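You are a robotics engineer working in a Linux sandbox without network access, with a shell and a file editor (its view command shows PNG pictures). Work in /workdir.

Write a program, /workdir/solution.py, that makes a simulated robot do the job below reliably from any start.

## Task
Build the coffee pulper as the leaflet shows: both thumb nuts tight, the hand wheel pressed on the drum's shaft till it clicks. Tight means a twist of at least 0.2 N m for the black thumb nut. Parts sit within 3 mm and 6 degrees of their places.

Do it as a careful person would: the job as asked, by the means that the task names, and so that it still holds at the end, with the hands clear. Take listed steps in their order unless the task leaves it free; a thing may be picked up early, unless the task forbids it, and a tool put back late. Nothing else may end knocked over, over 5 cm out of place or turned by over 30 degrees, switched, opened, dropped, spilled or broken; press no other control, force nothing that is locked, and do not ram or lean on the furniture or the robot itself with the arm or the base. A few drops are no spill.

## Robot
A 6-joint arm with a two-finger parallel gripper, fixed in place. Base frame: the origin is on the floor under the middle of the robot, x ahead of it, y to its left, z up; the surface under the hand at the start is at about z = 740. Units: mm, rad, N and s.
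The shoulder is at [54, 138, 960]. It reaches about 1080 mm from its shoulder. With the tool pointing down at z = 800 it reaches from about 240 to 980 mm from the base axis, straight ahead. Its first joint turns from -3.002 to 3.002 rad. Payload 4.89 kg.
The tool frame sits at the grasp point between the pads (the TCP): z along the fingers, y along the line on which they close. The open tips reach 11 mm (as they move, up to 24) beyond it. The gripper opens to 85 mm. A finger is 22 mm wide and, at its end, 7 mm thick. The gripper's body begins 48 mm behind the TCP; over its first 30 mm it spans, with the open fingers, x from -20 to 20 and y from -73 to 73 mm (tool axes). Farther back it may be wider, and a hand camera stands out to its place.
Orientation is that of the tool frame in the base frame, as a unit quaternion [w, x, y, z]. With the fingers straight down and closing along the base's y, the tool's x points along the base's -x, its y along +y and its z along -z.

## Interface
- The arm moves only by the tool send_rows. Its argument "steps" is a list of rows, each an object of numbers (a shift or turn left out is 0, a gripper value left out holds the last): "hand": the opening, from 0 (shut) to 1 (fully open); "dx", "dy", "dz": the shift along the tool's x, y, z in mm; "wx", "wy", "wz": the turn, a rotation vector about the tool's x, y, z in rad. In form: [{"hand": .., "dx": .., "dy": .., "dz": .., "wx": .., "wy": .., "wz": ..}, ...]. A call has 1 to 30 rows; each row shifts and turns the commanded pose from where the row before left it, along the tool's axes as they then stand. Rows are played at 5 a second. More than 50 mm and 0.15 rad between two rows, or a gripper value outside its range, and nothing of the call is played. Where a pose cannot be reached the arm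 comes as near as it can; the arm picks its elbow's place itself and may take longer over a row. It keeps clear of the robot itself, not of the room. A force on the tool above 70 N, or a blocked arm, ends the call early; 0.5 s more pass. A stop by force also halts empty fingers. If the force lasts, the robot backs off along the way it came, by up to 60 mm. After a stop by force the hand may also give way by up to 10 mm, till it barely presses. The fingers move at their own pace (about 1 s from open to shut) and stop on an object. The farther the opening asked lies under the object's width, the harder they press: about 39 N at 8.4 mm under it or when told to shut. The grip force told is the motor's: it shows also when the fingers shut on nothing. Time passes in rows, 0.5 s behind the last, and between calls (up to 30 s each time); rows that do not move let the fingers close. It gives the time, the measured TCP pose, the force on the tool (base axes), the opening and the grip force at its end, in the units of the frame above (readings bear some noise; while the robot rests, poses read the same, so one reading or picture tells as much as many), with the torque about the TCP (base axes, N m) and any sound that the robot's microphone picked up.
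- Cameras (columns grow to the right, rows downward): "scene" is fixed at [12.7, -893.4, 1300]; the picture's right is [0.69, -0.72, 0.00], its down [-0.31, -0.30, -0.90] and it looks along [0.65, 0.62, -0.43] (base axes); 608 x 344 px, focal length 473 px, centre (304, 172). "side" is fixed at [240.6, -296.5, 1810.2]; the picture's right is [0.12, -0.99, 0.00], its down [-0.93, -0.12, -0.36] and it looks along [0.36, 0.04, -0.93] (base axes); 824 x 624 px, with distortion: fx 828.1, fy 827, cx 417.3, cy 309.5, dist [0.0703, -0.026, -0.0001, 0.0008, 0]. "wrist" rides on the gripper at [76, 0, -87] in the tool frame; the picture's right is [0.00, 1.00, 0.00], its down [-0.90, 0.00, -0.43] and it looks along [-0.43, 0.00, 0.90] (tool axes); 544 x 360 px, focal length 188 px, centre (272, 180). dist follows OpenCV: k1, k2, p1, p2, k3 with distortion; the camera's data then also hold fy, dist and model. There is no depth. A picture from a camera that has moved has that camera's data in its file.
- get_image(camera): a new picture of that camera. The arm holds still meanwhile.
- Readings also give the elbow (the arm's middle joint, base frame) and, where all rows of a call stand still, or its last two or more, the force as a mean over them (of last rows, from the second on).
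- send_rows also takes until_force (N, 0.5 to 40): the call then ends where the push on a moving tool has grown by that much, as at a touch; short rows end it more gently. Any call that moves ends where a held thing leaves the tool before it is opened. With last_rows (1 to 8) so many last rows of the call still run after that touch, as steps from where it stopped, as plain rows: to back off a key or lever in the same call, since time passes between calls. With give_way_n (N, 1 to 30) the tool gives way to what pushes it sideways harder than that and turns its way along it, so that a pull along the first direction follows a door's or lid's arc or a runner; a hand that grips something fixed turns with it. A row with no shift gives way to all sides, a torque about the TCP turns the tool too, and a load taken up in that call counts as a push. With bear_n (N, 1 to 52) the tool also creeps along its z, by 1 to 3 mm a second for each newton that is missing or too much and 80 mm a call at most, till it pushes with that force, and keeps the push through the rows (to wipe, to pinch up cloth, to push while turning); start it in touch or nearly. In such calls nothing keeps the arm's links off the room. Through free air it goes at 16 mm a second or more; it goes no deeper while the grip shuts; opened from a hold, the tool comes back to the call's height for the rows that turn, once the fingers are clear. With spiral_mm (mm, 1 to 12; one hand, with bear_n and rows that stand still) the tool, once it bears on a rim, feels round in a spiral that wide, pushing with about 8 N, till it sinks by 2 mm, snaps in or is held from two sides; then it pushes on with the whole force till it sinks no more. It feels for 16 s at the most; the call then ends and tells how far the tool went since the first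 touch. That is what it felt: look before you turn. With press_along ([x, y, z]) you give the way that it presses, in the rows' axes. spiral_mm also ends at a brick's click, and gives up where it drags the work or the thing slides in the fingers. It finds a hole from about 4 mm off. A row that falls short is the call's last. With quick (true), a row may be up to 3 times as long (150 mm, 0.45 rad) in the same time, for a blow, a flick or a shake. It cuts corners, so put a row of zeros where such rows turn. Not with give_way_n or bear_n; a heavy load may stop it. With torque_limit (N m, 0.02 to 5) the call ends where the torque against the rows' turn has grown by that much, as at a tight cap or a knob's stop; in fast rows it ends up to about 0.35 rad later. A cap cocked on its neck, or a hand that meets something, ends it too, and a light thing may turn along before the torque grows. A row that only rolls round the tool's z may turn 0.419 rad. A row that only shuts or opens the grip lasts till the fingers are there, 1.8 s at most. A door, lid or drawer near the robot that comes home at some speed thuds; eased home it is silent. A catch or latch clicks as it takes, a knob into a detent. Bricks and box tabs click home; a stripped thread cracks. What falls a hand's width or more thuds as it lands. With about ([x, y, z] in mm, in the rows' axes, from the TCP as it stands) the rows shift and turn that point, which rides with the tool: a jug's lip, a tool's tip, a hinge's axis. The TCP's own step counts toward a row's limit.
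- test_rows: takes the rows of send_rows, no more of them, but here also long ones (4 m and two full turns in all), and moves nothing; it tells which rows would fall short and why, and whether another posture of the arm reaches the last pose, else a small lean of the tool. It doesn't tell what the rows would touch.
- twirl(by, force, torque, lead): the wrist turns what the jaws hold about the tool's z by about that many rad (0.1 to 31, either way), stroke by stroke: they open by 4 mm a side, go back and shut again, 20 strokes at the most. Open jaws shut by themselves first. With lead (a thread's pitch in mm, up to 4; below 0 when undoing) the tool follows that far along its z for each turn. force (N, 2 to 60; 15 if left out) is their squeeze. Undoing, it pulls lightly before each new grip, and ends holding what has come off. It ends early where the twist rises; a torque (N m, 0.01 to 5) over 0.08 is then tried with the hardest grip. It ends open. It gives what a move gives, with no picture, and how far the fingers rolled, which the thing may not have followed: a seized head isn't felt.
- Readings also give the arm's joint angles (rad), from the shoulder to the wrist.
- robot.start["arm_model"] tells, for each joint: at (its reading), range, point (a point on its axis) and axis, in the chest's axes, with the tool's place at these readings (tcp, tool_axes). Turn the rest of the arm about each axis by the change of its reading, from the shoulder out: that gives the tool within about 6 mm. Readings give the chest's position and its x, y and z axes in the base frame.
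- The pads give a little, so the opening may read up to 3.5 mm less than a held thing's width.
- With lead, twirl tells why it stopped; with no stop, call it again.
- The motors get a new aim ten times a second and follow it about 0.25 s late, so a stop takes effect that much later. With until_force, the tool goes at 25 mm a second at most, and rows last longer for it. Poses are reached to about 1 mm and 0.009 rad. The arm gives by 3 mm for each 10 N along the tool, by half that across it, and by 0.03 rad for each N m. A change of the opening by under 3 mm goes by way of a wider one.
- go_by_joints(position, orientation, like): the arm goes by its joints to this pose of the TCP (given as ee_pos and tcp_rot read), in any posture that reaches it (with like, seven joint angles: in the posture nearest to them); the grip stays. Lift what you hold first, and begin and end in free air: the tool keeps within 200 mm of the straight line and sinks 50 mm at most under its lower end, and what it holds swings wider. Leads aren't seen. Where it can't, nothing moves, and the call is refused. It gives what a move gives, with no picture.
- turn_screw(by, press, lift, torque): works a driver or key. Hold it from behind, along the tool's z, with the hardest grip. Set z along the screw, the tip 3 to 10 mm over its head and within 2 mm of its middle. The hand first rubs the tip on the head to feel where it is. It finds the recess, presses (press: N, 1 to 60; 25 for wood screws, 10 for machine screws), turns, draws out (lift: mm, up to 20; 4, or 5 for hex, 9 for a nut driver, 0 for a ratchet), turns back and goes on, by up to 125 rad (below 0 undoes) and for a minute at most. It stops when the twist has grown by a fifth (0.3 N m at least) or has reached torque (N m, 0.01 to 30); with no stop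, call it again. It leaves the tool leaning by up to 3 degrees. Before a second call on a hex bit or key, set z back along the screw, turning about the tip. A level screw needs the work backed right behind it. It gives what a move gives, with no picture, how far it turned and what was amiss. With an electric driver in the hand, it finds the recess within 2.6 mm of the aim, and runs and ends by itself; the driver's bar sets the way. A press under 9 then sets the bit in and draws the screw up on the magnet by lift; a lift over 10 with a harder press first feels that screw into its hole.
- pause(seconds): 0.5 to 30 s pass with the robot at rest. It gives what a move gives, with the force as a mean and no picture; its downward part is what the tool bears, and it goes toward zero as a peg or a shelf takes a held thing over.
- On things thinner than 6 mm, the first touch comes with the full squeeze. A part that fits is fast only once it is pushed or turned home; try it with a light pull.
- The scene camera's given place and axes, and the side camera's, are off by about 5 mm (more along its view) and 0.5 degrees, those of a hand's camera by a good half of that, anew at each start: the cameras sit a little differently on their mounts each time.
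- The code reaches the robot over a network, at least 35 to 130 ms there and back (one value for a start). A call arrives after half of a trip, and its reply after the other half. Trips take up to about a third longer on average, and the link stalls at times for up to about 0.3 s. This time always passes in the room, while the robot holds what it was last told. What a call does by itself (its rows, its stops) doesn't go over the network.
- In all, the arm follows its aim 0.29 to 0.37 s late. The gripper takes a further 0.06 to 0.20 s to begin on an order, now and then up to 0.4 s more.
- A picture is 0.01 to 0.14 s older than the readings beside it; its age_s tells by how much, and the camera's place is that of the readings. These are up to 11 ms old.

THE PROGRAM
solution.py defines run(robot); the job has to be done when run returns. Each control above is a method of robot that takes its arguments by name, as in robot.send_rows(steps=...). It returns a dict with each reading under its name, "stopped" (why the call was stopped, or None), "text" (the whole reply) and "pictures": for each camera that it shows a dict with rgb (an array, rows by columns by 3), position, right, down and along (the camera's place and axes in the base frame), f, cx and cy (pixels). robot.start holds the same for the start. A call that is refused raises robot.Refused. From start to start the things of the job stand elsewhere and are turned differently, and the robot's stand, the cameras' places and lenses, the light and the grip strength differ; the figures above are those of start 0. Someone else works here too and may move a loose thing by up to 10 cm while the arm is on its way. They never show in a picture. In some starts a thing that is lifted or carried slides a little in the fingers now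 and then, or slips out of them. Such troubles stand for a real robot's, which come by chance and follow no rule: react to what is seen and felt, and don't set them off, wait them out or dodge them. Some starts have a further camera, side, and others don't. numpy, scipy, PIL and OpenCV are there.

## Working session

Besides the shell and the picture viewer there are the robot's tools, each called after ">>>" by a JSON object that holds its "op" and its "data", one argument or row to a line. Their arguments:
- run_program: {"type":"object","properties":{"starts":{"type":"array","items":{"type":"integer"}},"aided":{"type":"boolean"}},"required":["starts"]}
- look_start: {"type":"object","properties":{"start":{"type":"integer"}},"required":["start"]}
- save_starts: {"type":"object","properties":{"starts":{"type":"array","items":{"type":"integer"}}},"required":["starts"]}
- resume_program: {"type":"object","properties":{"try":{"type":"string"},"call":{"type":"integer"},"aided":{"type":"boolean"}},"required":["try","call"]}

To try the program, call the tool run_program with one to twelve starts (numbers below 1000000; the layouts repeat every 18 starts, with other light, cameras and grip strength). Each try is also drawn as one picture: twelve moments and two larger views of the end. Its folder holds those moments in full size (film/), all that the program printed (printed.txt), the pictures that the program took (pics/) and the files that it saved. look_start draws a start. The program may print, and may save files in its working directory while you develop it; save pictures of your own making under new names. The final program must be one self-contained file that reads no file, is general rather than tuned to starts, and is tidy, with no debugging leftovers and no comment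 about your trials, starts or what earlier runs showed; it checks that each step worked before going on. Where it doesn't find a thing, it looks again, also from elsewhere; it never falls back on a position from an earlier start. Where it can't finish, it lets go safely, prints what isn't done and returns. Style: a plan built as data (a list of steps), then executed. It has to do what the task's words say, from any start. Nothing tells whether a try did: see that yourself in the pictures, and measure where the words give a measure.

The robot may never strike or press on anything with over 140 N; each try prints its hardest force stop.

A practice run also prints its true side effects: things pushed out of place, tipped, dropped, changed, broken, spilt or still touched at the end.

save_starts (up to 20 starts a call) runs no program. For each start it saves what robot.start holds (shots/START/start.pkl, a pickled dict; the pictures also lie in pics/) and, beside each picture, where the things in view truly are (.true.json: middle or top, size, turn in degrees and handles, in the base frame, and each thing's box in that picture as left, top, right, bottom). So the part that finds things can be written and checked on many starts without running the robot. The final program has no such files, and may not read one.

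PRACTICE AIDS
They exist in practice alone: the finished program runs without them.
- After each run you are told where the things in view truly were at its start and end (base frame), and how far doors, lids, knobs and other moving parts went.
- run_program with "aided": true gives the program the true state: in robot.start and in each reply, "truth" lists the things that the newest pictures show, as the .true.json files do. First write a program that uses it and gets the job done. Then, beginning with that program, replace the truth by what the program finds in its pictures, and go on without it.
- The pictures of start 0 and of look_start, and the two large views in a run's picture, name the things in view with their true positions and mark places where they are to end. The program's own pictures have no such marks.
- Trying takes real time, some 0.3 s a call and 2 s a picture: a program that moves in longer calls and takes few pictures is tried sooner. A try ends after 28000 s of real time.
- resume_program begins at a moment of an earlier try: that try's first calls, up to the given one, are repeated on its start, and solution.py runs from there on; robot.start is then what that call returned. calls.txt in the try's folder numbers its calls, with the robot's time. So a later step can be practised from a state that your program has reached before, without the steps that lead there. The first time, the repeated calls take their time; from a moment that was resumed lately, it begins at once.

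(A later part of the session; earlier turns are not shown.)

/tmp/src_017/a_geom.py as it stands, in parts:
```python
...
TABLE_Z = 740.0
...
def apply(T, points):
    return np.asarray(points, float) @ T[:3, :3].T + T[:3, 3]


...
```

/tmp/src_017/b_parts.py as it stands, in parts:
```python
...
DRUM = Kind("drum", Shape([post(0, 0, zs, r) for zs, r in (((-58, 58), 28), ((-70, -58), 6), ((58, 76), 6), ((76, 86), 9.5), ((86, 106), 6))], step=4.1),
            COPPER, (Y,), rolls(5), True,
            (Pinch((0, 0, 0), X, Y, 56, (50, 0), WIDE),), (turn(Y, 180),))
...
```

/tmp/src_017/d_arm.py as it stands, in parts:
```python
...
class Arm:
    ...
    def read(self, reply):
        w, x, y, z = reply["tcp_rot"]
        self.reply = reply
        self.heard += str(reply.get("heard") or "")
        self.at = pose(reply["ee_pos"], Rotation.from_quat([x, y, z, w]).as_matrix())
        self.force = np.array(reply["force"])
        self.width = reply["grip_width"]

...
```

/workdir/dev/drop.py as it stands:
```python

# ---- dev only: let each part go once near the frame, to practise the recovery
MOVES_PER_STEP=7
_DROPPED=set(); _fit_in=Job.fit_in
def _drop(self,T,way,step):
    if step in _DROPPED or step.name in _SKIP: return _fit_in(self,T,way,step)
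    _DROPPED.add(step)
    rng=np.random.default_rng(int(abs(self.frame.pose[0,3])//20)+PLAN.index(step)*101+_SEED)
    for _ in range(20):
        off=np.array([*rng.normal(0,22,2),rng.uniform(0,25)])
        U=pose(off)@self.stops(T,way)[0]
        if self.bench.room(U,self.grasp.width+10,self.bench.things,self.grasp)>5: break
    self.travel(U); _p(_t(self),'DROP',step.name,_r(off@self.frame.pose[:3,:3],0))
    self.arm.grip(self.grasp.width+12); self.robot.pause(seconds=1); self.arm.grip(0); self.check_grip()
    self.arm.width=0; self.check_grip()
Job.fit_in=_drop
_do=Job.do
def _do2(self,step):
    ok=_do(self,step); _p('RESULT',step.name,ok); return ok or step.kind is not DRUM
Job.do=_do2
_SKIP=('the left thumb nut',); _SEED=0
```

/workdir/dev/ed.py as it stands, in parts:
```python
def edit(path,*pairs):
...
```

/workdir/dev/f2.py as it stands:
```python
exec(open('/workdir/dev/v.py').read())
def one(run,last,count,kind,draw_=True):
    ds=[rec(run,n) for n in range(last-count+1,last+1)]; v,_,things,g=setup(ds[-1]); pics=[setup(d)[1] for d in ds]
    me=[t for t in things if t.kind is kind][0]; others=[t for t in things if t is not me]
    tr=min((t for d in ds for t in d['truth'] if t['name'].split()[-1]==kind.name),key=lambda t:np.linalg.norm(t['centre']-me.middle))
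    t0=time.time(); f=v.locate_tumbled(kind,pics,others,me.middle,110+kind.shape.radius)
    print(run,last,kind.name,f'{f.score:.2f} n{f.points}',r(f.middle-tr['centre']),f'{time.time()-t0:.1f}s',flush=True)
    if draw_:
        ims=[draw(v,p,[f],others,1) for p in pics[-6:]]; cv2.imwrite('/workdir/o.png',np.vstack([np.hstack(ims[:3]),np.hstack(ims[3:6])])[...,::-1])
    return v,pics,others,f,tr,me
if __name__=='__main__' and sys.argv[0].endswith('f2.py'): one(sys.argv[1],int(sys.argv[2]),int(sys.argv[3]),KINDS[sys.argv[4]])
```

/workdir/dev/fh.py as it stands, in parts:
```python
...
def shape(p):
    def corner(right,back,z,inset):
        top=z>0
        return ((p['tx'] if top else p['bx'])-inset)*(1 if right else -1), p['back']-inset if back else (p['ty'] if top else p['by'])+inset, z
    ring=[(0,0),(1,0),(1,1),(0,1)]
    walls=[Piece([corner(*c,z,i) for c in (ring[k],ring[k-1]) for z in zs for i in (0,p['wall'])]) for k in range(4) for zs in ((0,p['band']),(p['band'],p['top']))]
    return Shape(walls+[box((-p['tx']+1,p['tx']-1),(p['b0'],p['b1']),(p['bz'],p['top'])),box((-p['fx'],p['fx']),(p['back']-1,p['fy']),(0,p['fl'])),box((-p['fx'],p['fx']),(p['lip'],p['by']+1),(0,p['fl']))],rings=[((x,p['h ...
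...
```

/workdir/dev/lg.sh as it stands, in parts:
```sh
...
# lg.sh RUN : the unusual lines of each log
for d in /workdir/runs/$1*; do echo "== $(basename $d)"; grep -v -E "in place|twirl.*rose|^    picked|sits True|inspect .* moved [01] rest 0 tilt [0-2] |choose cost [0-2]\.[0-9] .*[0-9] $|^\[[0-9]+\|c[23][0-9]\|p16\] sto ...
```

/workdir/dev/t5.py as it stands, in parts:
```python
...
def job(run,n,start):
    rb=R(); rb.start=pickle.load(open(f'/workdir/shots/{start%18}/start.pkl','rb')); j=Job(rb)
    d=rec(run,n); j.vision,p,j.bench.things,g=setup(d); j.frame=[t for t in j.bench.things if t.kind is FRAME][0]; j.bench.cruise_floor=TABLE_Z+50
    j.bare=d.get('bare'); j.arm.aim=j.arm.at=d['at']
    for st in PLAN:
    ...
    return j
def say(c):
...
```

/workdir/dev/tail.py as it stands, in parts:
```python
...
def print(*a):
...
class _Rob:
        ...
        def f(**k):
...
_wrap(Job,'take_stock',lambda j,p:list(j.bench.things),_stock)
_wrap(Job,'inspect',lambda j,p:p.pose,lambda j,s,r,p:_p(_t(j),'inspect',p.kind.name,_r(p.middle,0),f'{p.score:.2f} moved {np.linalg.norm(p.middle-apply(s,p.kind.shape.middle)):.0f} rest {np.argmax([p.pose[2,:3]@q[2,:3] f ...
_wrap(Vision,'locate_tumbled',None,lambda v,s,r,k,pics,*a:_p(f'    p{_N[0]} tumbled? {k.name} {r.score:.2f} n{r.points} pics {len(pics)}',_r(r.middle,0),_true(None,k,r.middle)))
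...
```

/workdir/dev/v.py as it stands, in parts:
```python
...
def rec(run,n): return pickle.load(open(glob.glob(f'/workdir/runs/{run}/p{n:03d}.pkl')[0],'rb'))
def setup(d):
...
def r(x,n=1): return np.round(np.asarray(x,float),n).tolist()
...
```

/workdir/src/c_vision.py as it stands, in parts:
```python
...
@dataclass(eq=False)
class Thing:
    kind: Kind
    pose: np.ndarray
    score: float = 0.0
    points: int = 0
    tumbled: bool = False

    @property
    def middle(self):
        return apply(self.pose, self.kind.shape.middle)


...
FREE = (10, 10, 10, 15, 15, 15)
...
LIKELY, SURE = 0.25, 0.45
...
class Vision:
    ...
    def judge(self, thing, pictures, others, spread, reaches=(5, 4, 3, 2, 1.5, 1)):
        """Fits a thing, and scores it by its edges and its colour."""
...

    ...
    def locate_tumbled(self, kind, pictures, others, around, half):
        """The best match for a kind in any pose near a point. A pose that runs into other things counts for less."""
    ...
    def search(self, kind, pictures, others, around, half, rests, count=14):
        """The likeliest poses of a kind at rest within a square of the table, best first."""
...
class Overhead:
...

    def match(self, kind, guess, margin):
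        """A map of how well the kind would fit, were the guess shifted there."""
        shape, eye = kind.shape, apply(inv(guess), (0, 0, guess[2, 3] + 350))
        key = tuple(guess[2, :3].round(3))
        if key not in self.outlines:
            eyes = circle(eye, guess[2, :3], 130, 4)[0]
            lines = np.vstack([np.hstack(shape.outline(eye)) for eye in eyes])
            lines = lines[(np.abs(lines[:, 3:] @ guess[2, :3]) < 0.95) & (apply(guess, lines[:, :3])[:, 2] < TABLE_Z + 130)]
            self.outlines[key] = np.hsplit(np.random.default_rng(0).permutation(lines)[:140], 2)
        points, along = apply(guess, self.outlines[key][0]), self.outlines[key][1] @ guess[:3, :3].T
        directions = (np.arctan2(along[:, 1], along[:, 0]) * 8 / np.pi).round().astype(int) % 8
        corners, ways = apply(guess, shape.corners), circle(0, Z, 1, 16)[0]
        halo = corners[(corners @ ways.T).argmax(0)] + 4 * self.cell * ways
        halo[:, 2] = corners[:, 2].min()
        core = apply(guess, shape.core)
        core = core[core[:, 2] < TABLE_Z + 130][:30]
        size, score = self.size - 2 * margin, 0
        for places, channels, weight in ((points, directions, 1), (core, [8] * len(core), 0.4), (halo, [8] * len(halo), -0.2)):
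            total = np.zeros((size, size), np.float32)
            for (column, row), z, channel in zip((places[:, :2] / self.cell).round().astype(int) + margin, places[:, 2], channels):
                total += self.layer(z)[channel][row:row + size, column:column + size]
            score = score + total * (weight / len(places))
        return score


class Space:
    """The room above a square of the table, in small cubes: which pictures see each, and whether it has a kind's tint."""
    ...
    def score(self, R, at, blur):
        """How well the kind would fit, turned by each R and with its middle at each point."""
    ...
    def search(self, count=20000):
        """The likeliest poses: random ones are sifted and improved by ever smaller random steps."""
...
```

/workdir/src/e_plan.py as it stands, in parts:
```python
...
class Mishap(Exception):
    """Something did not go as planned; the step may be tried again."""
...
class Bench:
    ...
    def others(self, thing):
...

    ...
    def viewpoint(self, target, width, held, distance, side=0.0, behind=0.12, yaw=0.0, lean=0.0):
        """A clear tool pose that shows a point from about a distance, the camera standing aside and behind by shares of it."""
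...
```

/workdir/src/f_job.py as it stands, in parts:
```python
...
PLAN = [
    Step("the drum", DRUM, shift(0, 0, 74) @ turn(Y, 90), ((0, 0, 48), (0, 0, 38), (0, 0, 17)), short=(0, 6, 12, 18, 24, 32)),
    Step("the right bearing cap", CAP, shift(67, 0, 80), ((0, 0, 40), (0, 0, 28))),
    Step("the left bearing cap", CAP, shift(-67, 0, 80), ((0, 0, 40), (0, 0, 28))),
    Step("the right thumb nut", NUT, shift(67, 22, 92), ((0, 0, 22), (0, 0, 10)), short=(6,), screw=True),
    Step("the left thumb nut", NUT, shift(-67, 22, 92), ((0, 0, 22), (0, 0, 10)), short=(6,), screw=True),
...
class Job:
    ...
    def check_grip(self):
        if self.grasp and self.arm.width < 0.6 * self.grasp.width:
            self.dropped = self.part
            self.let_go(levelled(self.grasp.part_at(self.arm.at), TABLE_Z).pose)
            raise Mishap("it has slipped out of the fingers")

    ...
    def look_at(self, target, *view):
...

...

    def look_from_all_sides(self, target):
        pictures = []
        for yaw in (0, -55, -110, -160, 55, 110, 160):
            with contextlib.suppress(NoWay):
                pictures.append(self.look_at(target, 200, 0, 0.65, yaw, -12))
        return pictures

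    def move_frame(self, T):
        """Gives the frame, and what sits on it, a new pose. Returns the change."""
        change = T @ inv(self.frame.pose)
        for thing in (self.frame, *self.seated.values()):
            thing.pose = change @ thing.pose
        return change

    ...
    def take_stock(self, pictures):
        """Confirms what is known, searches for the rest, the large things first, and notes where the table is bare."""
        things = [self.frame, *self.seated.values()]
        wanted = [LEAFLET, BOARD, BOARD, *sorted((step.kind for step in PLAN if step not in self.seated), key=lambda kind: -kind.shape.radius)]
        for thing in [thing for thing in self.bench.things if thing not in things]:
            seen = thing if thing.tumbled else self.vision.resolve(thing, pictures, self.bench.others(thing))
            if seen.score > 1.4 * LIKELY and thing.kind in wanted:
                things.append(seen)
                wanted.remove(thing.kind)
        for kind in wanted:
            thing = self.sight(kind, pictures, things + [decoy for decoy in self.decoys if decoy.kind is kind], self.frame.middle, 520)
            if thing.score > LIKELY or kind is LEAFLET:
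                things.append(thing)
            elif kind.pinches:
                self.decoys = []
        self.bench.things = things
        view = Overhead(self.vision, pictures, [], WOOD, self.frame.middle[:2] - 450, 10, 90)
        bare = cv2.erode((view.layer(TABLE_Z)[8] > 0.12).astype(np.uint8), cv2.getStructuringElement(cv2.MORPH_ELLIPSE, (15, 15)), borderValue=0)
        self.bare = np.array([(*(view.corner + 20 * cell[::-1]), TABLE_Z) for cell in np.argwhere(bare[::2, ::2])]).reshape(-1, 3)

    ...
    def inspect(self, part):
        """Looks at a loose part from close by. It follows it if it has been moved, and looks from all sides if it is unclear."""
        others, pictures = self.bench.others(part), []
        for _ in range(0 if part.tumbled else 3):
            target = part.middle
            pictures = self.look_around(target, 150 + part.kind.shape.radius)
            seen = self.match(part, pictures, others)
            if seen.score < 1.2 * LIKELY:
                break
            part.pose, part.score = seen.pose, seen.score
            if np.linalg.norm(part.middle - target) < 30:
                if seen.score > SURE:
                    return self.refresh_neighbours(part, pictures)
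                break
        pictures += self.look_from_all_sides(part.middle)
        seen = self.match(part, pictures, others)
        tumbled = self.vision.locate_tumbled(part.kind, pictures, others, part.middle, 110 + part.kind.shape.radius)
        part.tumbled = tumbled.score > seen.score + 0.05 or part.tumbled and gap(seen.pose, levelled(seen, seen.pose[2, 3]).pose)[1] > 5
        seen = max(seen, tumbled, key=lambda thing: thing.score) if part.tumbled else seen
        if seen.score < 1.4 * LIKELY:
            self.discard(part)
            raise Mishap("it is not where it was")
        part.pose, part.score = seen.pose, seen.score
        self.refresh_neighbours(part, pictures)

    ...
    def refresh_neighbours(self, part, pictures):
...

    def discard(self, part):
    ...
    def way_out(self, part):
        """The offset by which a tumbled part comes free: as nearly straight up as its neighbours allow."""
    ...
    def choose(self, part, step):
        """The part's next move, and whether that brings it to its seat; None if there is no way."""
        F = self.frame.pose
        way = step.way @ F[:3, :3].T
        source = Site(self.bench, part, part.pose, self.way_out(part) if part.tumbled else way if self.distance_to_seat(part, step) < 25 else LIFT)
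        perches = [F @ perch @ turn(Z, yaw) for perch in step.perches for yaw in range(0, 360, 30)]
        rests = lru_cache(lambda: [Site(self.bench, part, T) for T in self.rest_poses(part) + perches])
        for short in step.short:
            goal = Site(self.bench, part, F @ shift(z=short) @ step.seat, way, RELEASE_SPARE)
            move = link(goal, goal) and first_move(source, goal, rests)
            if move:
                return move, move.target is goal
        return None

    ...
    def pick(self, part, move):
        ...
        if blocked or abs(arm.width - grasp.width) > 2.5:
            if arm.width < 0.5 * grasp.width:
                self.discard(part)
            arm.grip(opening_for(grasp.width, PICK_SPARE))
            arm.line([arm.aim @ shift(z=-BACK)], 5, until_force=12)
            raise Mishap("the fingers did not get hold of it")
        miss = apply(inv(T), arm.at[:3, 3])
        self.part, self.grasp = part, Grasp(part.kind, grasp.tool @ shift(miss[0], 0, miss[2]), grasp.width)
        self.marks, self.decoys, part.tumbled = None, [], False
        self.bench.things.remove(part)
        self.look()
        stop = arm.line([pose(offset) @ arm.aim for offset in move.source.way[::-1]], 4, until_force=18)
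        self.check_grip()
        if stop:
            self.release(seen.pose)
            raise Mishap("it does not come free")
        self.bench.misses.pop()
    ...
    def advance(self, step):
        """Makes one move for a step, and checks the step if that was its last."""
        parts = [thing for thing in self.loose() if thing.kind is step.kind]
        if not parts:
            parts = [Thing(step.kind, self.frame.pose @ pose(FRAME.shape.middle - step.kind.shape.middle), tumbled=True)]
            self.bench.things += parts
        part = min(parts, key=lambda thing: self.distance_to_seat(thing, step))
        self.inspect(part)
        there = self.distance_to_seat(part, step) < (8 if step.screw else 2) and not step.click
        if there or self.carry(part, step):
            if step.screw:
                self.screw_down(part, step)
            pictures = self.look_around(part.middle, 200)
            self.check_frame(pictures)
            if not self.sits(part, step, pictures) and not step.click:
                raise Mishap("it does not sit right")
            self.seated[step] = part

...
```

View /workdir/o8.png

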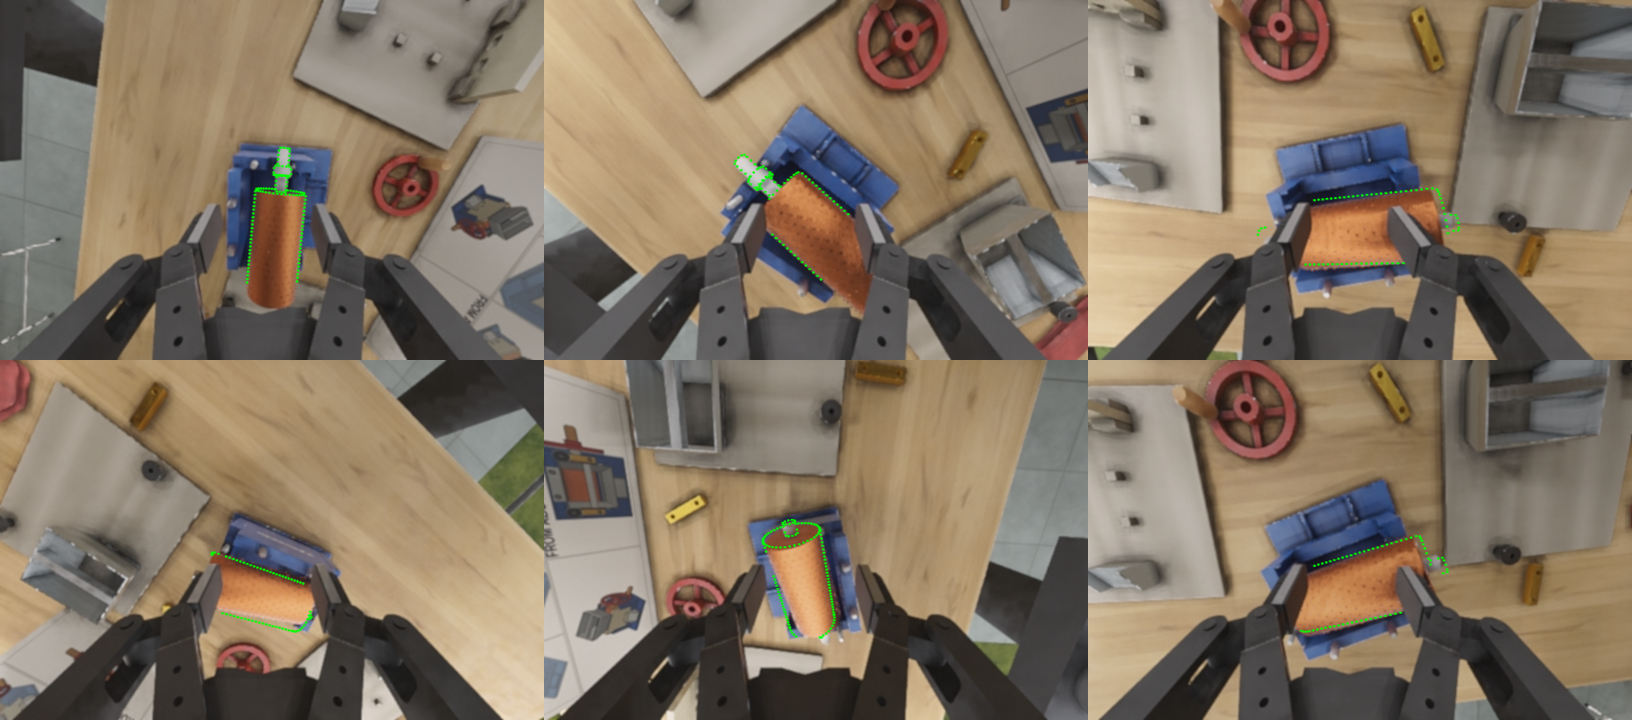

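```bash
cd /workdir && cat > /tmp/x.py <<'EOF'
exec(open('/workdir/dev/f2.py').read().split("if __name__")[0])
run=sys.argv[1]
ds=[rec(run,n) for n in range(22,32)]; v,_,things,g=setup(ds[-1]); pics=[setup(d)[1] for d in ds]
me=[t for t in things if t.kind is DRUM][0]; others=[t for t in things if t is not me]
tr=[t for d in ds for t in d['truth'] if 'drum' in t['name']]; print([(t['centre'],t['yaw'],t['tilt']) for t in tr][::3])
t0=time.time(); sp=Space(v,DRUM,pics,others,me.middle,110+DRUM.shape.radius); print(time.time()-t0); Ts=sp.search(); print(time.time()-t0)
for T in Ts:
    t=Thing(DRUM,T); f=v.judge(t,pics,others,FREE); f2=v.judge(t,pics,others,FREE,(8,6,5,4,3,2,1.5,1,1))
    print(r(t.middle-tr[0]['centre']),r(T[:3,2],2),r(sp.score(T[None,:3,:3],t.middle[None],2),2),'->',r(f.middle-tr[0]['centre']),f'{f.score:.2f}',r(f2.middle-tr[0]['centre']),f'{f2.score:.2f}')
print(time.time()-t0)
EOF
OMP_NUM_THREADS=1 python /tmp/x.py 018_start14 > o1.txt & OMP_NUM_THREADS=1 python /tmp/x.py 018_start9; wait; cat o1.txt
```

```text
[([699.0, -290.0, 829.0], -78.0, 33), ([699.0, -290.0, 829.0], -78.0, 33), ([699.0, -290.0, 829.0], -78.0, 33), ([646.0, -302.0, 833.0], -52.0, 61)]
7.263514280319214
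12.968032836914062
[-35.1, -116.4, -90.7] [1.0, -0.02, 0.02] [0.59] -> [-33.9, -117.2, -90.4] 0.01 [-33.6, -117.6, -91.0] 0.01
[-159.1, -221.1, -30.6] [-0.3, -0.58, 0.75] [0.56] -> [-158.3, -218.5, -27.4] 0.00 [-159.0, -217.3, -26.8] 0.00
[117.3, -164.9, -59.8] [-0.13, -0.98, 0.18] [0.55] -> [123.2, -171.0, -68.3] 0.01 [125.1, -170.4, -71.0] 0.01
[-13.3, 17.6, -30.8] [-0.26, 0.48, -0.84] [0.55] -> [-8.6, 17.8, -29.8] 0.19 [-7.1, 18.3, -29.8] 0.28
[74.8, -210.0, -54.5] [-0.15, -0.82, 0.56] [0.52] -> [74.9, -209.4, -56.5] 0.01 [72.9, -209.3, -54.3] 0.01
[-164.8, -189.0, -80.8] [0.09, 0.88, -0.47] [0.51] -> [-165.7, -192.3, -84.0] 0.00 [-167.1, -195.6, -85.9] 0.00
[0.7, 1.5, 3.6] [0.14, -0.53, 0.84] [0.49] -> [-1.0, -0.1, 0.6] 0.26 [-1.0, -0.1, 0.6] 0.25
[-3.2, -1.2, -36.0] [-0.12, 0.25, -0.96] [0.46] -> [-4.2, -0.6, -35.2] 0.10 [-4.3, 0.8, -34.3] 0.10
[-11.2, 19.5, -22.0] [-0.25, 0.53, -0.81] [0.46] -> [-7.9, 17.9, -28.9] 0.15 [-7.1, 18.2, -29.9] 0.22
[68.6, 61.1, -91.2] [-0.15, 0.99, 0.04] [0.45] -> [67.5, 63.1, -86.6] 0.00 [66.6, 68.6, -83.8] 0.01
15.709619998931885
[([572.0, -145.0, 842.0], -146.0, 100), ([572.0, -145.0, 842.0], -146.0, 100), ([566.0, -144.0, 839.0], -135.0, 102), ([567.0, -144.0, 839.0], -138.0, 103)]
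6.868596315383911
12.329439878463745
[-1.0, 0.5, 1.1] [-0.21, 0.95, -0.21] [0.93] -> [0.2, 1.2, 1.3] 0.35 [0.2, 1.2, 1.3] 0.35
[8.7, -31.1, 13.0] [0.26, -0.93, 0.26] [0.88] -> [8.4, -32.3, 10.8] 0.20 [8.5, -32.9, 9.3] 0.25
[8.1, -32.8, 1.9] [0.28, -0.95, 0.12] [0.82] -> [7.5, -33.2, 5.6] 0.15 [7.6, -33.0, 6.6] 0.18
[1.8, -1.7, 7.9] [-0.23, 0.86, -0.46] [0.82] -> [1.4, -1.1, 7.8] 0.16 [1.3, -0.7, 7.9] 0.18
[14.2, -38.8, 23.5] [0.3, -0.88, 0.38] [0.78] -> [13.6, -39.5, 22.6] 0.12 [12.8, -38.6, 21.4] 0.12
[-0.9, 8.7, -11.4] [-0.19, 0.86, -0.48] [0.78] -> [-1.3, 8.9, -11.2] 0.16 [-0.8, 6.2, -7.8] 0.15
[-1.1, 1.3, 12.9] [-0.17, 0.83, -0.54] [0.77] -> [-0.3, 0.3, 12.6] 0.17 [-0.2, -0.7, 12.4] 0.18
[8.7, -28.2, 14.2] [0.18, -0.76, 0.62] [0.76] -> [9.5, -29.2, 14.6] 0.13 [9.1, -29.7, 15.1] 0.11
[5.4, -25.2, 1.7] [0.23, -0.97, -0.06] [0.76] -> [5.7, -25.7, 5.1] 0.19 [6.2, -26.4, 6.6] 0.19
14.830278635025024
```

```bash
cd /workdir && cat > /tmp/e4.py <<'EOF'
exec(open('/workdir/dev/ed.py').read())
edit('c_vision.py','    tumbled: bool = False\n','    awkward: bool = False\n',
'''class Thing:
    kind: Kind''','''class Thing:
    """score: how well pictures have borne the pose out, at how many points. An awkward thing needs looks from all sides."""
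    kind: Kind''')
edit('f_job.py',
('''    def look_from_all_sides''','''    def move_frame'''),
'''    def look_from_all_sides(self, part):
        """Pictures round a part. While its pose is unknown, the hand keeps above wherever it may have landed."""
        pictures, target, floor = [], np.maximum(part.middle, (-np.inf, -np.inf, TABLE_Z + 30)), self.bench.cruise_floor
        if not part.score:
            tops = [apply(thing.pose, thing.kind.shape.high)[2] for thing in (self.frame, *self.seated.values())]
            self.bench.cruise_floor = max(tops) + part.kind.shape.radius
        try:
            for yaw in (-160, -110, -55, 0, 55, 110, 160):
                with contextlib.suppress(NoWay):
                    pictures.append(self.look_at(target, 200, 0, 0.3, yaw, 15))
        finally:
            self.bench.cruise_floor = floor
        return pictures

''',
'''            self.dropped = self.part
''','''            self.dropped, self.part.score, self.part.awkward = self.part, 0.0, True
''',
'thing if thing.tumbled else','thing if thing.awkward else',
'range(0 if part.tumbled else 3)','range(0 if part.awkward else 3)',
('''        pictures += self.look_from_all_sides(part.middle)''','''    def match(self'''),
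'''        pictures += self.look_from_all_sides(part)
        seen = self.match(part, pictures, others)
        tumbled = self.vision.locate_tumbled(part.kind, pictures, others, part.middle, 110 + part.kind.shape.radius)
        if tumbled.score > seen.score + 0.04:
            seen = tumbled
        if seen.score < 1.4 * LIKELY:
            self.discard(part)
            raise Mishap("it is not where it was")
        part.pose, part.score, part.awkward = seen.pose, seen.score, True
        self.refresh_neighbours(part, pictures)

''',
'if part.tumbled else way','if part.awkward else way',
'self.decoys, part.tumbled =','self.decoys, part.awkward =',
'tumbled=True)]','awkward=True)]',
'''            tops = [apply(thing.pose, thing.kind.shape.high)[2] for thing in (self.frame, *self.seated.values())]
            self.bench.cruise_floor = max(tops) + part.kind.shape.radius
''','''            tops = [apply(thing.pose, thing.kind.shape.corners)[:, 2].max() for thing in (self.frame, *self.seated.values())]
            self.bench.cruise_floor = max(tops) + part.kind.shape.radius
''')
EOF
python /tmp/e4.py; sed -i "s/bool(p.tumbled)/bool(p.awkward)/" dev/tail.py; grep -n tumbled src/*.py | cut -c1-120
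cat > /tmp/x.py <<'EOF'
exec(open('/workdir/dev/t5.py').read())
for run,st in (('018_start14',14),('018_start9',9),('018_start3',3),('018_start12',12)):
    j=job(run,31,st); w=[t for t in j.bench.things if t.kind is DRUM][0]; j.bench.cruise_floor=TABLE_Z+210; tg=w.middle
    out=[]
    for yaw in (-160, -110, -55, 0, 55, 110, 160):
        try: T=j.bench.viewpoint(tg,62,None,200,0,0.3,yaw,15); out.append(r(apply(T,(76,0,-87))-tg,0))
        except Mishap: out.append(None)
    print(out)
    if st in (3,12):
        ds=[rec(run,n) for n in range(22,32)]; pics=[setup(d)[1] for d in ds]
        w.pose=j.vision.locate_tumbled(DRUM,pics,j.bench.others(w),w.middle,200).pose; w.awkward=True
        print(r(j.way_out(w))); say(j.choose(w,PLAN[0]))
EOF
OMP_NUM_THREADS=1 python /tmp/x.py; ./build.sh dev dev/drop.py
```

```text
src/c_vision.py:257:    def locate_tumbled(self, kind, pictures, others, around, half):
src/f_job.py:235:        tumbled = self.vision.locate_tumbled(part.kind, pictures, others, part.middle, 110 + part.kind.
src/f_job.py:236:        if tumbled.score > seen.score + 0.04:
src/f_job.py:237:            seen = tumbled
src/f_job.py:284:        """The offset by which a tumbled part comes free: as nearly straight up as its neighbours allow
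[[186.0, 11.0, 302.0], [111.0, 150.0, 302.0], [-59.0, 177.0, 302.0], [-179.0, 53.0, 302.0], [-146.0, -116.0, 302.0], [11.0, -186.0, 302.0], [185.0, -21.0, 302.0]]
[[185.0, -21.0, 302.0], [135.0, 128.0, 302.0], [-27.0, 184.0, 302.0], [-167.0, 83.0, 302.0], [-164.0, -89.0, 302.0], [-21.0, -185.0, 302.0], [179.0, -53.0, 302.0]]
[[6.0, 186.0, 302.0], [-139.0, 124.0, 302.0], [-182.0, -42.0, 302.0], [-69.0, -173.0, 302.0], [102.0, -156.0, 302.0], [186.0, -6.0, 302.0], [38.0, 183.0, 302.0]]
[[-0.0, 0.0, 40.0]]
cost 2.6 w56 g0.2 lean 43>50 True [331.5, 606.7, 814.0] [-0.8, -0.6, -0.0]
[[30.0, 184.0, 302.0], [-122.0, 141.0, 302.0], [-186.0, -19.0, 302.0], [-91.0, -163.0, 302.0], [81.0, -168.0, 302.0], [184.0, -30.0, 302.0], [62.0, 176.0, 302.0]]
[[-0.0, 0.0, 40.0]]
cost 2.1 w56 g0.2 lean 23>50 True [364.3, 444.6, 814.0] [-0.8, -0.6, 0.0]
1808 solution.py
```

>>> {"op": "run_program", "data": {
  "starts": [3,9,12,14],
  "aided": true
}}

```text
start 3: the program ran to its end; ended at 4016 s after 1735 calls; force stops 0; side effects: none; picture: runs/019_start3/film.png
truly, at the start (base frame, mm): pulper frame middle [315.0, 614.0, 799.0], turned -115.0 degrees; copper drum middle [145.0, 782.0, 777.0], turned -136.0 degrees; breast plate middle [203.0, 848.0, 785.0], turned -46.0 degrees; bean chute middle [78.0, 712.0, 769.0], turned -46.0 degrees; bearing cap middle [382.0, 478.0, 746.0], turned -124.0 degrees; bearing cap middle [440.0, 303.0, 746.0], turned -125.0 degrees; cherry hopper middle [538.0, 534.0, 778.0], turned -142.0 degrees; black thumb nut middle [699.0, 523.0, 752.0], turned -67.0 degrees; black thumb nut middle [749.0, 474.0, 752.0], turned -175.0 degrees; hand wheel middle [462.0, 392.0, 775.0], turned -45.0 degrees; right coffee pulper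 parts board middle [548.0, 400.0, 744.0], turned -45.0 degrees
truly, at the end (base frame, mm): pulper frame middle [296.0, 604.0, 799.0], turned -103.0 degrees; copper drum middle [310.0, 584.0, 813.0], turned -13.0 degrees; breast plate middle [278.0, 612.0, 831.0], turned -107.0 degrees; bean chute middle [248.0, 615.0, 770.0], turned -103.0 degrees; bearing cap middle [300.0, 536.0, 826.0], turned 77.0 degrees; bearing cap middle [329.0, 665.0, 826.0], turned 77.0 degrees; cherry hopper middle [183.0, 618.0, 789.0], turned -93.0 degrees; black thumb nut middle [320.0, 530.0, 844.0], turned 145.0 degrees; black thumb nut middle [350.0, 661.0, 844.0], turned -116.0 degrees; hand wheel middle [289.0, 491.0, 812.0], turned -10.0 degrees; coffee pulper leaflet middle [562.0, 783.0, 873.0], turned -43.0 degrees; right coffee pulper parts board middle [548.0, 400.0, 744.0], turned -45.0 degrees; left coffee pulper parts board middle [134.0, 781.0, 753.0], turned -46.0 degrees
c1188 hopper: it has slipped out of the fingers
c1322 hopper: it has slipped out of the fingers
c1396 hopper: it has slipped out of the fingers
c1473 hopper: it has slipped out of the fingers
c1551 hopper: it has slipped out of the fingers
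c1625 hopper: it has slipped out of the fingers
c1648 hand wheel: it has slipped out of the fingers
c1735 done: the breast plate, the bean chute, the hopper 3356s

start 9: the program ran to its end; ended at 880 s after 353 calls; force stops 0; side effects: none; picture: runs/019_start9/film.png
truly, at the start (base frame, mm): pulper frame middle [668.0, -270.0, 799.0], turned -74.0 degrees; copper drum middle [631.0, -33.0, 777.0], turned 180.0 degrees; breast plate middle [718.0, -27.0, 785.0], turned -90.0 degrees; bean chute middle [534.0, -37.0, 769.0], turned -90.0 degrees; bearing cap middle [445.0, -516.0, 746.0], turned -52.0 degrees; bearing cap middle [378.0, -375.0, 746.0], turned -69.0 degrees; cherry hopper middle [686.0, -501.0, 778.0], turned -90.0 degrees; black thumb nut middle [514.0, -381.0, 752.0], turned -174.0 degrees; black thumb nut middle [746.0, -408.0, 752.0], turned 162.0 degrees; hand wheel middle [554.0, -500.0, 775.0], turned -90.0 degrees; left coffee pulper parts board middle [622.0, -27.0, 753.0], turned -90.0 degrees
truly, at the end (base frame, mm): pulper frame middle [668.0, -270.0, 799.0], turned -74.0 degrees; copper drum middle [695.0, -299.0, 830.0], turned -82.0 degrees; breast plate middle [718.0, -27.0, 785.0], turned -90.0 degrees; bean chute middle [534.0, -37.0, 769.0], turned -90.0 degrees; bearing cap middle [445.0, -516.0, 746.0], turned -52.0 degrees; bearing cap middle [378.0, -375.0, 746.0], turned -69.0 degrees; cherry hopper middle [686.0, -501.0, 778.0], turned -90.0 degrees; black thumb nut middle [514.0, -381.0, 752.0], turned -174.0 degrees; black thumb nut middle [746.0, -408.0, 752.0], turned 162.0 degrees; hand wheel middle [554.0, -500.0, 775.0], turned -90.0 degrees; coffee pulper leaflet middle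 [899.0, -255.0, 873.0], turned -91.0 degrees; right coffee pulper parts board middle [620.0, -555.0, 744.0], turned -90.0 degrees; left coffee pulper parts board middle [622.0, -27.0, 753.0], turned -90.0 degrees
c66 drum: it has slipped out of the fingers
c122 drum: there is no way to grasp it
c166 drum: there is no way to grasp it
c210 drum: there is no way to grasp it
c260 drum: it is not where it was
c307 drum: there is no way to grasp it
c352 drum: it is not where it was
c353 done: the drum, the right bearing cap, the left bearing  910s

start 12: the program ran to its end; ended at 3186 s after 1353 calls; force stops 0; side effects: none; picture: runs/019_start12/film.png
truly, at the start (base frame, mm): pulper frame middle [352.0, 458.0, 799.0], turned -139.0 degrees; copper drum middle [262.0, 770.0, 777.0], turned -139.0 degrees; breast plate middle [324.0, 832.0, 785.0], turned -49.0 degrees; bean chute middle [192.0, 703.0, 769.0], turned -49.0 degrees; bearing cap middle [787.0, 479.0, 746.0], turned 34.0 degrees; bearing cap middle [624.0, 306.0, 755.0], turned -60.0 degrees; cherry hopper middle [628.0, 485.0, 778.0], turned -45.0 degrees; black thumb nut middle [646.0, 371.0, 761.0], turned -39.0 degrees; black thumb nut middle [695.0, 351.0, 761.0], turned -67.0 degrees; hand wheel middle [476.0, 584.0, 766.0], turned 105.0 degrees; right coffee pulper parts board middle [619.0, 400.0, 744.0], turned -45.0 degrees
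truly, at the end (base frame, mm): pulper frame middle [352.0, 458.0, 799.0], turned -139.0 degrees; copper drum middle [351.0, 434.0, 813.0], turned 131.0 degrees; breast plate middle [234.0, 538.0, 745.0], turned -133.0 degrees; bean chute middle [321.0, 494.0, 770.0], turned -140.0 degrees; bearing cap middle [414.0, 489.0, 826.0], turned 41.0 degrees; bearing cap middle [315.0, 401.0, 826.0], turned -139.0 degrees; cherry hopper middle [324.0, 562.0, 787.0], turned -117.0 degrees; black thumb nut middle [329.0, 384.0, 844.0], turned 21.0 degrees; black thumb nut middle [429.0, 473.0, 844.0], turned -25.0 degrees; hand wheel middle [280.0, 371.0, 812.0], turned -48.0 degrees; right coffee pulper parts board middle [620.0, 400.0, 744.0], turned -45.0 degrees; left coffee pulper parts board middle [252.0, 770.0, 753.0], turned -49.0 degrees
c863 hopper: it has slipped out of the fingers
c941 hopper: it does not sit right
c998 hopper: it does not sit right
c1050 hopper: it does not sit right
c1109 hopper: it does not sit right
c1171 hopper: it does not sit right
c1246 hand wheel: the arm fell short
c1353 done: the breast plate 2348s

start 14: the program ran to its end; ended at 5258 s after 2219 calls; force stops 0; side effects: none; picture: runs/019_start14/film.png
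truly, at the start (base frame, mm): pulper frame middle [581.0, -142.0, 799.0], turned 105.0 degrees; copper drum middle [683.0, 136.0, 777.0], turned 175.0 degrees; breast plate middle [771.0, 134.0, 785.0], turned -95.0 degrees; bean chute middle [587.0, 140.0, 769.0], turned -95.0 degrees; bearing cap middle [492.0, -416.0, 746.0], turned -94.0 degrees; bearing cap middle [762.0, -222.0, 746.0], turned 121.0 degrees; cherry hopper middle [736.0, -351.0, 778.0], turned -90.0 degrees; black thumb nut middle [554.0, -358.0, 761.0], turned 175.0 degrees; black thumb nut middle [761.0, -503.0, 761.0], turned 14.0 degrees; hand wheel middle [761.0, -58.0, 766.0], turned 88.0 degrees
truly, at the end (base frame, mm): pulper frame middle [581.0, -142.0, 799.0], turned 104.0 degrees; copper drum middle [558.0, -129.0, 813.0], turned -166.0 degrees; breast plate middle [351.0, -428.0, 799.0], turned -28.0 degrees; bean chute middle [627.0, -129.0, 770.0], turned 103.0 degrees; bearing cap middle [484.0, -234.0, 746.0], turned -41.0 degrees; bearing cap middle [546.0, -82.0, 826.0], turned 105.0 degrees; cherry hopper middle [571.0, -144.0, 870.0], turned 104.0 degrees; black thumb nut middle [525.0, -87.0, 844.0], turned -162.0 degrees; black thumb nut middle [559.0, -217.0, 844.0], turned 44.0 degrees; hand wheel middle [467.0, 33.0, 748.0], turned -16.0 degrees; left coffee pulper parts board middle [675.0, 142.0, 753.0], turned -95.0 degrees
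c1898 hand wheel: it has slipped out of the fingers
c1965 hand wheel: there is no way to grasp it
c2018 hand wheel: there is no way to grasp it
c2067 hand wheel: there is no way to grasp it
c2114 hand wheel: there is no way to grasp it
c2163 hand wheel: there is no way to grasp it
c2218 hand wheel: there is no way to grasp it
c2219 done: the left bearing cap, the breast plate, the hand w 4712s
```

```bash
cd /workdir; for s in 9 12; do echo == $s; grep -v -E "in place|twirl.*rose|frame \[|stock|picked" runs/019_start$s/log.txt | sed -e 's/stopped in row [0-9]*: //; s/it sank and bears again, or is held from two sides/SPIRAL-sank/; s/the force on the tool changed by as much as was asked.*as the tool got/touch/; s/   ! send_rows/ !/; s/the held thing left the tool/LEFT/' | cut -c1-140; done
```

```text
== 9
[112|c50|p19] inspect drum [631,-33,776] 0.51 moved 0 rest 0 tilt 0 TRUE[0,0,1]t90
    choose cost 1.8 w56 g0.0 lean 0>55 
[140|c62|p21] DROP the drum [26,-8,6]
## the drum: it has slipped out of the fingers
    p28 tumbled? drum 0.37 n1051 pics 7 [694,-299,830] TRUE[1,0,0]t31
[184|c82|p28] inspect drum [694,-299,830] 0.37 moved 64 rest 0 tilt 114 TUMBLED TRUE[1,0,0]t31
    p44 tumbled? drum 0.37 n943 pics 7 [694,-299,830] TRUE[1,0,0]t31
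[280|c122|p44] inspect drum [694,-299,830] 0.37 moved 0 rest 0 tilt 118 TUMBLED TRUE[1,0,0]t31
    choose None
    choose None
    choose None
## the drum: there is no way to grasp it
    p61 tumbled? drum 0.36 n938 pics 7 [694,-299,830] TRUE[1,0,0]t31
[398|c166|p61] inspect drum [694,-299,830] 0.39 moved 0 rest 0 tilt 116 TUMBLED TRUE[1,0,0]t31
    choose None
    choose None
    choose None
## the drum: there is no way to grasp it
    p77 tumbled? drum 0.36 n932 pics 7 [694,-299,830] TRUE[1,0,0]t31
[509|c210|p77] inspect drum [694,-299,830] 0.36 moved 0 rest 0 tilt 66 TUMBLED TRUE[1,0,0]t31
    choose None
    choose None
    choose None
## the drum: there is no way to grasp it
    p94 tumbled? drum 0.34 n944 pics 7 [694,-299,830] TRUE[1,0,0]t31
## the drum: it is not where it was
    p110 tumbled? drum 0.41 n1039 pics 7 [694,-299,830] TRUE[1,0,0]t31
[745|c307|p110] inspect drum [694,-299,830] 0.41 moved 50 rest 0 tilt 117 TUMBLED TRUE[1,0,0]t31
    choose None
    choose None
    choose None
## the drum: there is no way to grasp it
    p127 tumbled? drum 0.36 n939 pics 7 [694,-299,830] TRUE[1,0,0]t31
## the drum: it is not where it was
RESULT the drum False
## Not done: the drum, the right bearing cap, the left bearing cap, the right thumb nut, the left thumb nut, the breast plate, the bean chut
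== 12
[96|c38|p19] inspect drum [262,770,776] 0.54 moved 0 rest 0 tilt 0 TRUE[0,0,1]t90
    choose cost 1.9 w56 g0.0 lean 5>55 
[122|c50|p21] DROP the drum [-11,-49,14]
## the drum: it has slipped out of the fingers
    p28 tumbled? drum 0.50 n1096 pics 7 [341,450,838] TRUE[0,0,-1]t97
[164|c70|p28] inspect drum [341,450,838] 0.50 moved 76 rest 0 tilt 39 TUMBLED TRUE[0,0,-1]t97
    p44 tumbled? drum 0.52 n1063 pics 7 [341,450,838] TRUE[0,0,-1]t97
[246|c103|p44] inspect drum [341,450,837] 0.50 moved 0 rest 0 tilt 46 TUMBLED TRUE[0,0,0]t97
    choose cost 2.1 w56 g0.2 lean 25>50 
[303|c128|p48]  push TRUE[1,0,0]t90 -> [0.1,-0.1,-0.3] F [1,1,-3] True
[316|c136|p51]  sits True 0.51/0.51 n328 [0.7,0.1] TRUE[-1,0,-1]t90
RESULT the drum True
[324|c142|p54] inspect cap [624,306,755] 0.59 moved 0 rest 0 tilt 0 TRUE[0,0,0]t0
    choose cost 2.9 w64 g1.5 lean 0>0 
    p56 SLID [-2.7,0.1,0.7][-0.1,4.1,0.1] TRUE[0,1,1]t0 was TRUE[0,0,0]t0
[352|c156|p56] DROP the right bearing cap [-12,-42,20]
## the right bearing cap: it has slipped out of the fingers
    p63 tumbled? cap 0.62 n991 pics 7 [249,558,746] TRUE[0,0,0]t0
[391|c175|p63] inspect cap [249,557,746] 0.62 moved 127 rest 0 tilt 0 TUMBLED TRUE[0,1,0]t0
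    p80 tumbled? cap 0.53 n979 pics 7 [249,557,747] TRUE[0,1,-1]t0
[482|c214|p80] inspect cap [249,557,746] 0.51 moved 0 rest 0 tilt 0 TUMBLED TRUE[0,1,0]t0
    choose cost 2.7 w64 g1.5 lean 0>0 
[532|c237|p84]  push TRUE[1,0,0]t0 -> [-0.4,0.1,-0.3] F [-1,0,0] True
[543|c245|p87]  sits True 0.52/0.55 n390 [1.2,5] TRUE[1,0,0]t0
RESULT the right bearing cap True
[552|c251|p90] inspect cap [787,479,746] 0.65 moved 0 rest 0 tilt 0 TRUE[0,0,0]t0
    choose cost 3.0 w64 g1.5 lean 0>0 
[574|c262|p92] DROP the left bearing cap [12,3,22]
## the left bearing cap: it has slipped out of the fingers
    p99 tumbled? cap 0.44 n742 pics 7 [345,519,771] TRUE[0,0,-1]t79
[613|c281|p99] inspect cap [345,519,771] 0.44 moved 79 rest 0 tilt 84 TUMBLED TRUE[0,0,-1]t79
    p115 tumbled? cap 0.66 n882 pics 7 [344,519,771] TRUE[1,0,-1]t79
[699|c316|p115] inspect cap [344,519,771] 0.66 moved 1 rest 0 tilt 80 TUMBLED TRUE[1,0,-1]t79
    choose cost 5.1 w64 g1.8 lean 54>30 
[756|c342|p119]  push TRUE[0,0,-1]t1 -> [0.1,-0.6,0.7] F [0,0,1] True
[768|c350|p122]  sits True 0.52/0.57 n308 [0.6,7.3] TRUE[0,0,0]t0
RESULT the left bearing cap True
[775|c356|p125] inspect nut [645,371,761] 0.51 moved 0 rest 0 tilt 0 TRUE[1,0,0]t0
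    choose cost 0.4 w26 g0.0 lean 0>0 
[798|c366|p127] DROP the right thumb nut [5,-17,12]
## the right thumb nut: it has slipped out of the fingers
    p134 tumbled? nut 0.53 n589 pics 7 [314,393,844] TRUE[0,1,0]t0
[835|c385|p134] inspect nut [314,393,844] 0.53 moved 92 rest 0 tilt 2 TUMBLED TRUE[0,1,0]t0
    p151 tumbled? nut 0.53 n567 pics 7 [314,393,844] TRUE[0,1,0]t0
[927|c421|p151] inspect nut [314,393,844] 0.52 moved 0 rest 0 tilt 2 TUMBLED TRUE[0,1,0]t0
    choose cost 1.0 w26 g0.2 lean 2>0 
[984|c448|p155]  push TRUE[0,0,0]t3 -> [-0.5,0.4,0.1] F [1,0,0] True
[1172|c466|p158]  sits True 0.45/0.46 n220 [1.3,1.7] TRUE[1,0,0]t0
RESULT the right thumb nut True
[1181|c472|p161] inspect nut [695,351,761] 0.60 moved 0 rest 0 tilt 0 TRUE[0,0,0]t0
    choose cost 0.4 w26 g0.0 lean 0>0 
[1208|c490|p165]  push TRUE[0,0,0]t1 -> [-0.2,0.4,0] F [1,1,0] True
[1395|c505|p168]  sits True 0.43/0.44 n219 [1,2.9] TRUE[0,1,0]t0
RESULT the left thumb nut True
[1403|c511|p171] inspect plate [324,831,785] 0.65 moved 0 rest 0 tilt 0 TRUE[0,1,0]t0
    choose cost 1.3 w10 g0.2 lean 0>0 
[1424|c520|p173] DROP the breast plate [25,34,9]
 ! c521 1425.5  thud  [0,0,0] 22.2
## the breast plate: it has slipped out of the fingers
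    p180 tumbled? plate 0.62 n1463 pics 7 [247,528,745] TRUE[0,0,0]t90
[1462|c539|p180] inspect plate [247,528,745] 0.61 moved 138 rest 1 tilt 0 TUMBLED TRUE[0,0,0]t90
    p196 tumbled? plate 0.59 n1640 pics 7 [247,528,746] TRUE[0,0,-1]t90
[1548|c578|p196] inspect plate [247,528,745] 0.57 moved 0 rest 1 tilt 0 TUMBLED TRUE[0,0,0]t90
    choose cost 4.9 w72 g2.5 lean 45>45 VIA [44,559,799]
## the breast plate: the fingers did not get hold of it
## the breast plate: the arm fell short
[1708|c648|p223] inspect plate [472,859,740] 0.67 moved 156 rest 1 tilt 7 TRUE[-231,-326,5]t90
    choose None
    choose None
    choose None
## the breast plate: there is no way to grasp it
[1770|c676|p236] inspect plate [472,859,741] 0.67 moved 5 rest 1 tilt 7 TRUE[-231,-326,4]t90
    choose None
    choose None
    choose None
## the breast plate: there is no way to grasp it
[1832|c702|p248] inspect plate [471,860,740] 0.66 moved 6 rest 1 tilt 7 TRUE[-230,-327,5]t90
    choose None
    choose None
    choose None
## the breast plate: there is no way to grasp it
[1892|c728|p261] inspect plate [472,859,745] 0.69 moved 2 rest 1 tilt 0 TRUE[-231,-326,0]t90
    choose None
    choose None
    choose None
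## the breast plate: there is no way to grasp it
RESULT the breast plate False
[1907|c734|p264] inspect chute [192,703,769] 0.68 moved 1 rest 0 tilt 0 TRUE[0,0,0]t0
    choose cost 1.0 w56 g0.3 lean 0>0 
[1931|c747|p266] DROP the bean chute [-2,-11,2]
## the bean chute: it has slipped out of the fingers
    p273 tumbled? chute 0.62 n1364 pics 7 [314,504,776] TRUE[0,1,0]t3
[1968|c766|p273] inspect chute [314,504,776] 0.62 moved 16 rest 0 tilt 4 TUMBLED TRUE[0,1,0]t3
    p289 tumbled? chute 0.68 n1372 pics 7 [314,504,776] TRUE[0,1,0]t3
[2063|c813|p289] inspect chute [314,504,776] 0.68 moved 0 rest 0 tilt 3 TUMBLED TRUE[0,1,0]t3
    choose cost 1.1 w56 g0.4 lean 15>15 
[2118|c836|p293]  push TRUE[0,0,0]t2 -> [0.1,-0.4,2] F [-1,0,1] True
[2131|c844|p296]  sits True 0.66/0.66 n428 [1.1,1.5] TRUE[1,0,1]t0
RESULT the bean chute True
[2139|c850|p299] inspect hopper [628,484,778] 0.46 moved 0 rest 0 tilt 0 TRUE[0,1,0]t0
    choose cost 0.4 w12 g0.0 lean 0>0 
[2161|c859|p301] DROP the hopper [36,25,5]
## the hopper: it has slipped out of the fingers
    p308 tumbled? hopper 0.53 n2568 pics 7 [348,416,878] TRUE[0,0,0]t11
[2199|c878|p308] inspect hopper [348,416,878] 0.53 moved 110 rest 0 tilt 11 TUMBLED TRUE[0,0,0]t11
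    p325 tumbled? hopper 0.16 n1834 pics 7 [182,296,822] TRUE[166,120,56]t11
[2304|c914|p325] inspect hopper [348,416,878] 0.56 moved 0 rest 0 tilt 11 TUMBLED TRUE[0,0,0]t11
    choose cost 0.1 w12 g0.0 lean 11>0 
[2366|c933|p329]  push TRUE[0,1,0]t0 -> [-0.3,0,-0.6] F [0,0,0] True
[2377|c941|p332]  sits False 0.04/0.03 n1542 [1.9,1.8] TRUE[-80,95,-77]t71
## the hopper: it does not sit right
[2443|c965|p344] inspect hopper [280,544,796] 0.52 moved 4 rest 4 tilt 3 TRUE[0,0,0]t71
    choose cost 2.2 w12 g0.0 lean 71>0 
[2494|c990|p348]  push TRUE[0,1,-1]t0 -> [-0.4,-1.1,0.3] F [0,1,-2] True
[2506|c998|p351]  sits False 0.28/0.45 n1594 [3.1,5.9] TRUE[0,3,-3]t6
## the hopper: it does not sit right
[2556|c1024|p364] inspect hopper [359,451,871] 0.49 moved 0 rest 0 tilt 7 TRUE[1,1,-1]t6
    choose cost 0.1 w12 g0.0 lean 7>0 
    p368 SLID [-0.3,0.2,3.2][0,0.3,-0.1] TRUE[0,1,-1]t0 was TRUE[0,1,-4]t0
[2591|c1042|p368]  push TRUE[0,1,-1]t0 -> [-0.7,-0.7,0.4] F [1,-1,-1] True
[2602|c1050|p371]  sits False 0.24/0.42 n1617 [2.5,7.1] TRUE[-2,3,-3]t9
## the hopper: it does not sit right
[2651|c1074|p383] inspect hopper [358,451,871] 0.53 moved 1 rest 0 tilt 9 TRUE[1,1,-1]t9
    choose cost 0.1 w12 g0.0 lean 9>0 
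[2698|c1101|p387]  push TRUE[0,1,-1]t1 -> [0.3,-0.5,0.3] F [0,0,-1] True
[2709|c1109|p390]  sits False 0.25/0.41 n1603 [2.6,6.8] TRUE[-2,3,-3]t9
## the hopper: it does not sit right
[2768|c1141|p403] inspect hopper [358,452,871] 0.51 moved 0 rest 0 tilt 9 TRUE[0,0,-1]t9
    choose cost 0.1 w12 g0.0 lean 9>0 
    p407 SLID [-0.7,0,3.8][-0.1,0.1,0] TRUE[1,0,-1]t0 was TRUE[1,0,-5]t0
[2809|c1163|p407]  push TRUE[1,0,-1]t0 -> [-0.4,-0.7,0.3] F [-1,-1,-1] True
[2820|c1171|p410]  sits False 0.23/0.35 n1606 [2.6,6.7] TRUE[-2,3,-3]t10
## the hopper: it does not sit right
[2870|c1195|p422] inspect hopper [358,452,871] 0.53 moved 1 rest 0 tilt 10 TRUE[0,0,-1]t10
    choose cost 0.1 w12 g0.0 lean 10>0 
[2909|c1217|p426]  push TRUE[0,0,-1]t1 -> [-1.1,-0.3,0.6] F [0,-2,-2] True
[2921|c1225|p429]  sits True 0.22/0.28 n1581 [2,5.5] TRUE[-2,4,-3]t11
RESULT the hopper True
[2928|c1231|p432] inspect wheel [476,584,766] 0.58 moved 0 rest 0 tilt 0 TRUE[0,0,0]t0
    choose cost 3.0 w18 g0.4 lean 45>60 
## the hand wheel: the arm fell short
 ! c1247 2965.6 LEFT thud  [1,-1,1] 0.0
    p441 tumbled? wheel 0.57 n2098 pics 7 [572,299,775] TRUE[0,0,0]t0
[3004|c1266|p441] inspect wheel [572,299,775] 0.55 moved 90 rest 0 tilt 0 TUMBLED TRUE[0,0,0]t0
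    p458 tumbled? wheel 0.55 n2384 pics 7 [572,299,775] TRUE[0,0,0]t0
[3113|c1320|p458] inspect wheel [572,299,775] 0.55 moved 0 rest 0 tilt 0 TUMBLED TRUE[0,0,0]t0
    choose cost 2.9 w18 g0.4 lean 45>60 
 ! c1344 3168.4 touch snap  [-1,-2,-3] 18.3
[3168|c1344|p462]  push TRUE[0,0,0]t90 -> [-1.2,0.7,-0.3] F [2,1,-3] True
[3183|c1352|p465]  sits True 0.51/0.51 n758 [1,0.3] TRUE[0,0,-1]t90
RESULT the hand wheel True
## Not done: the breast plate
```

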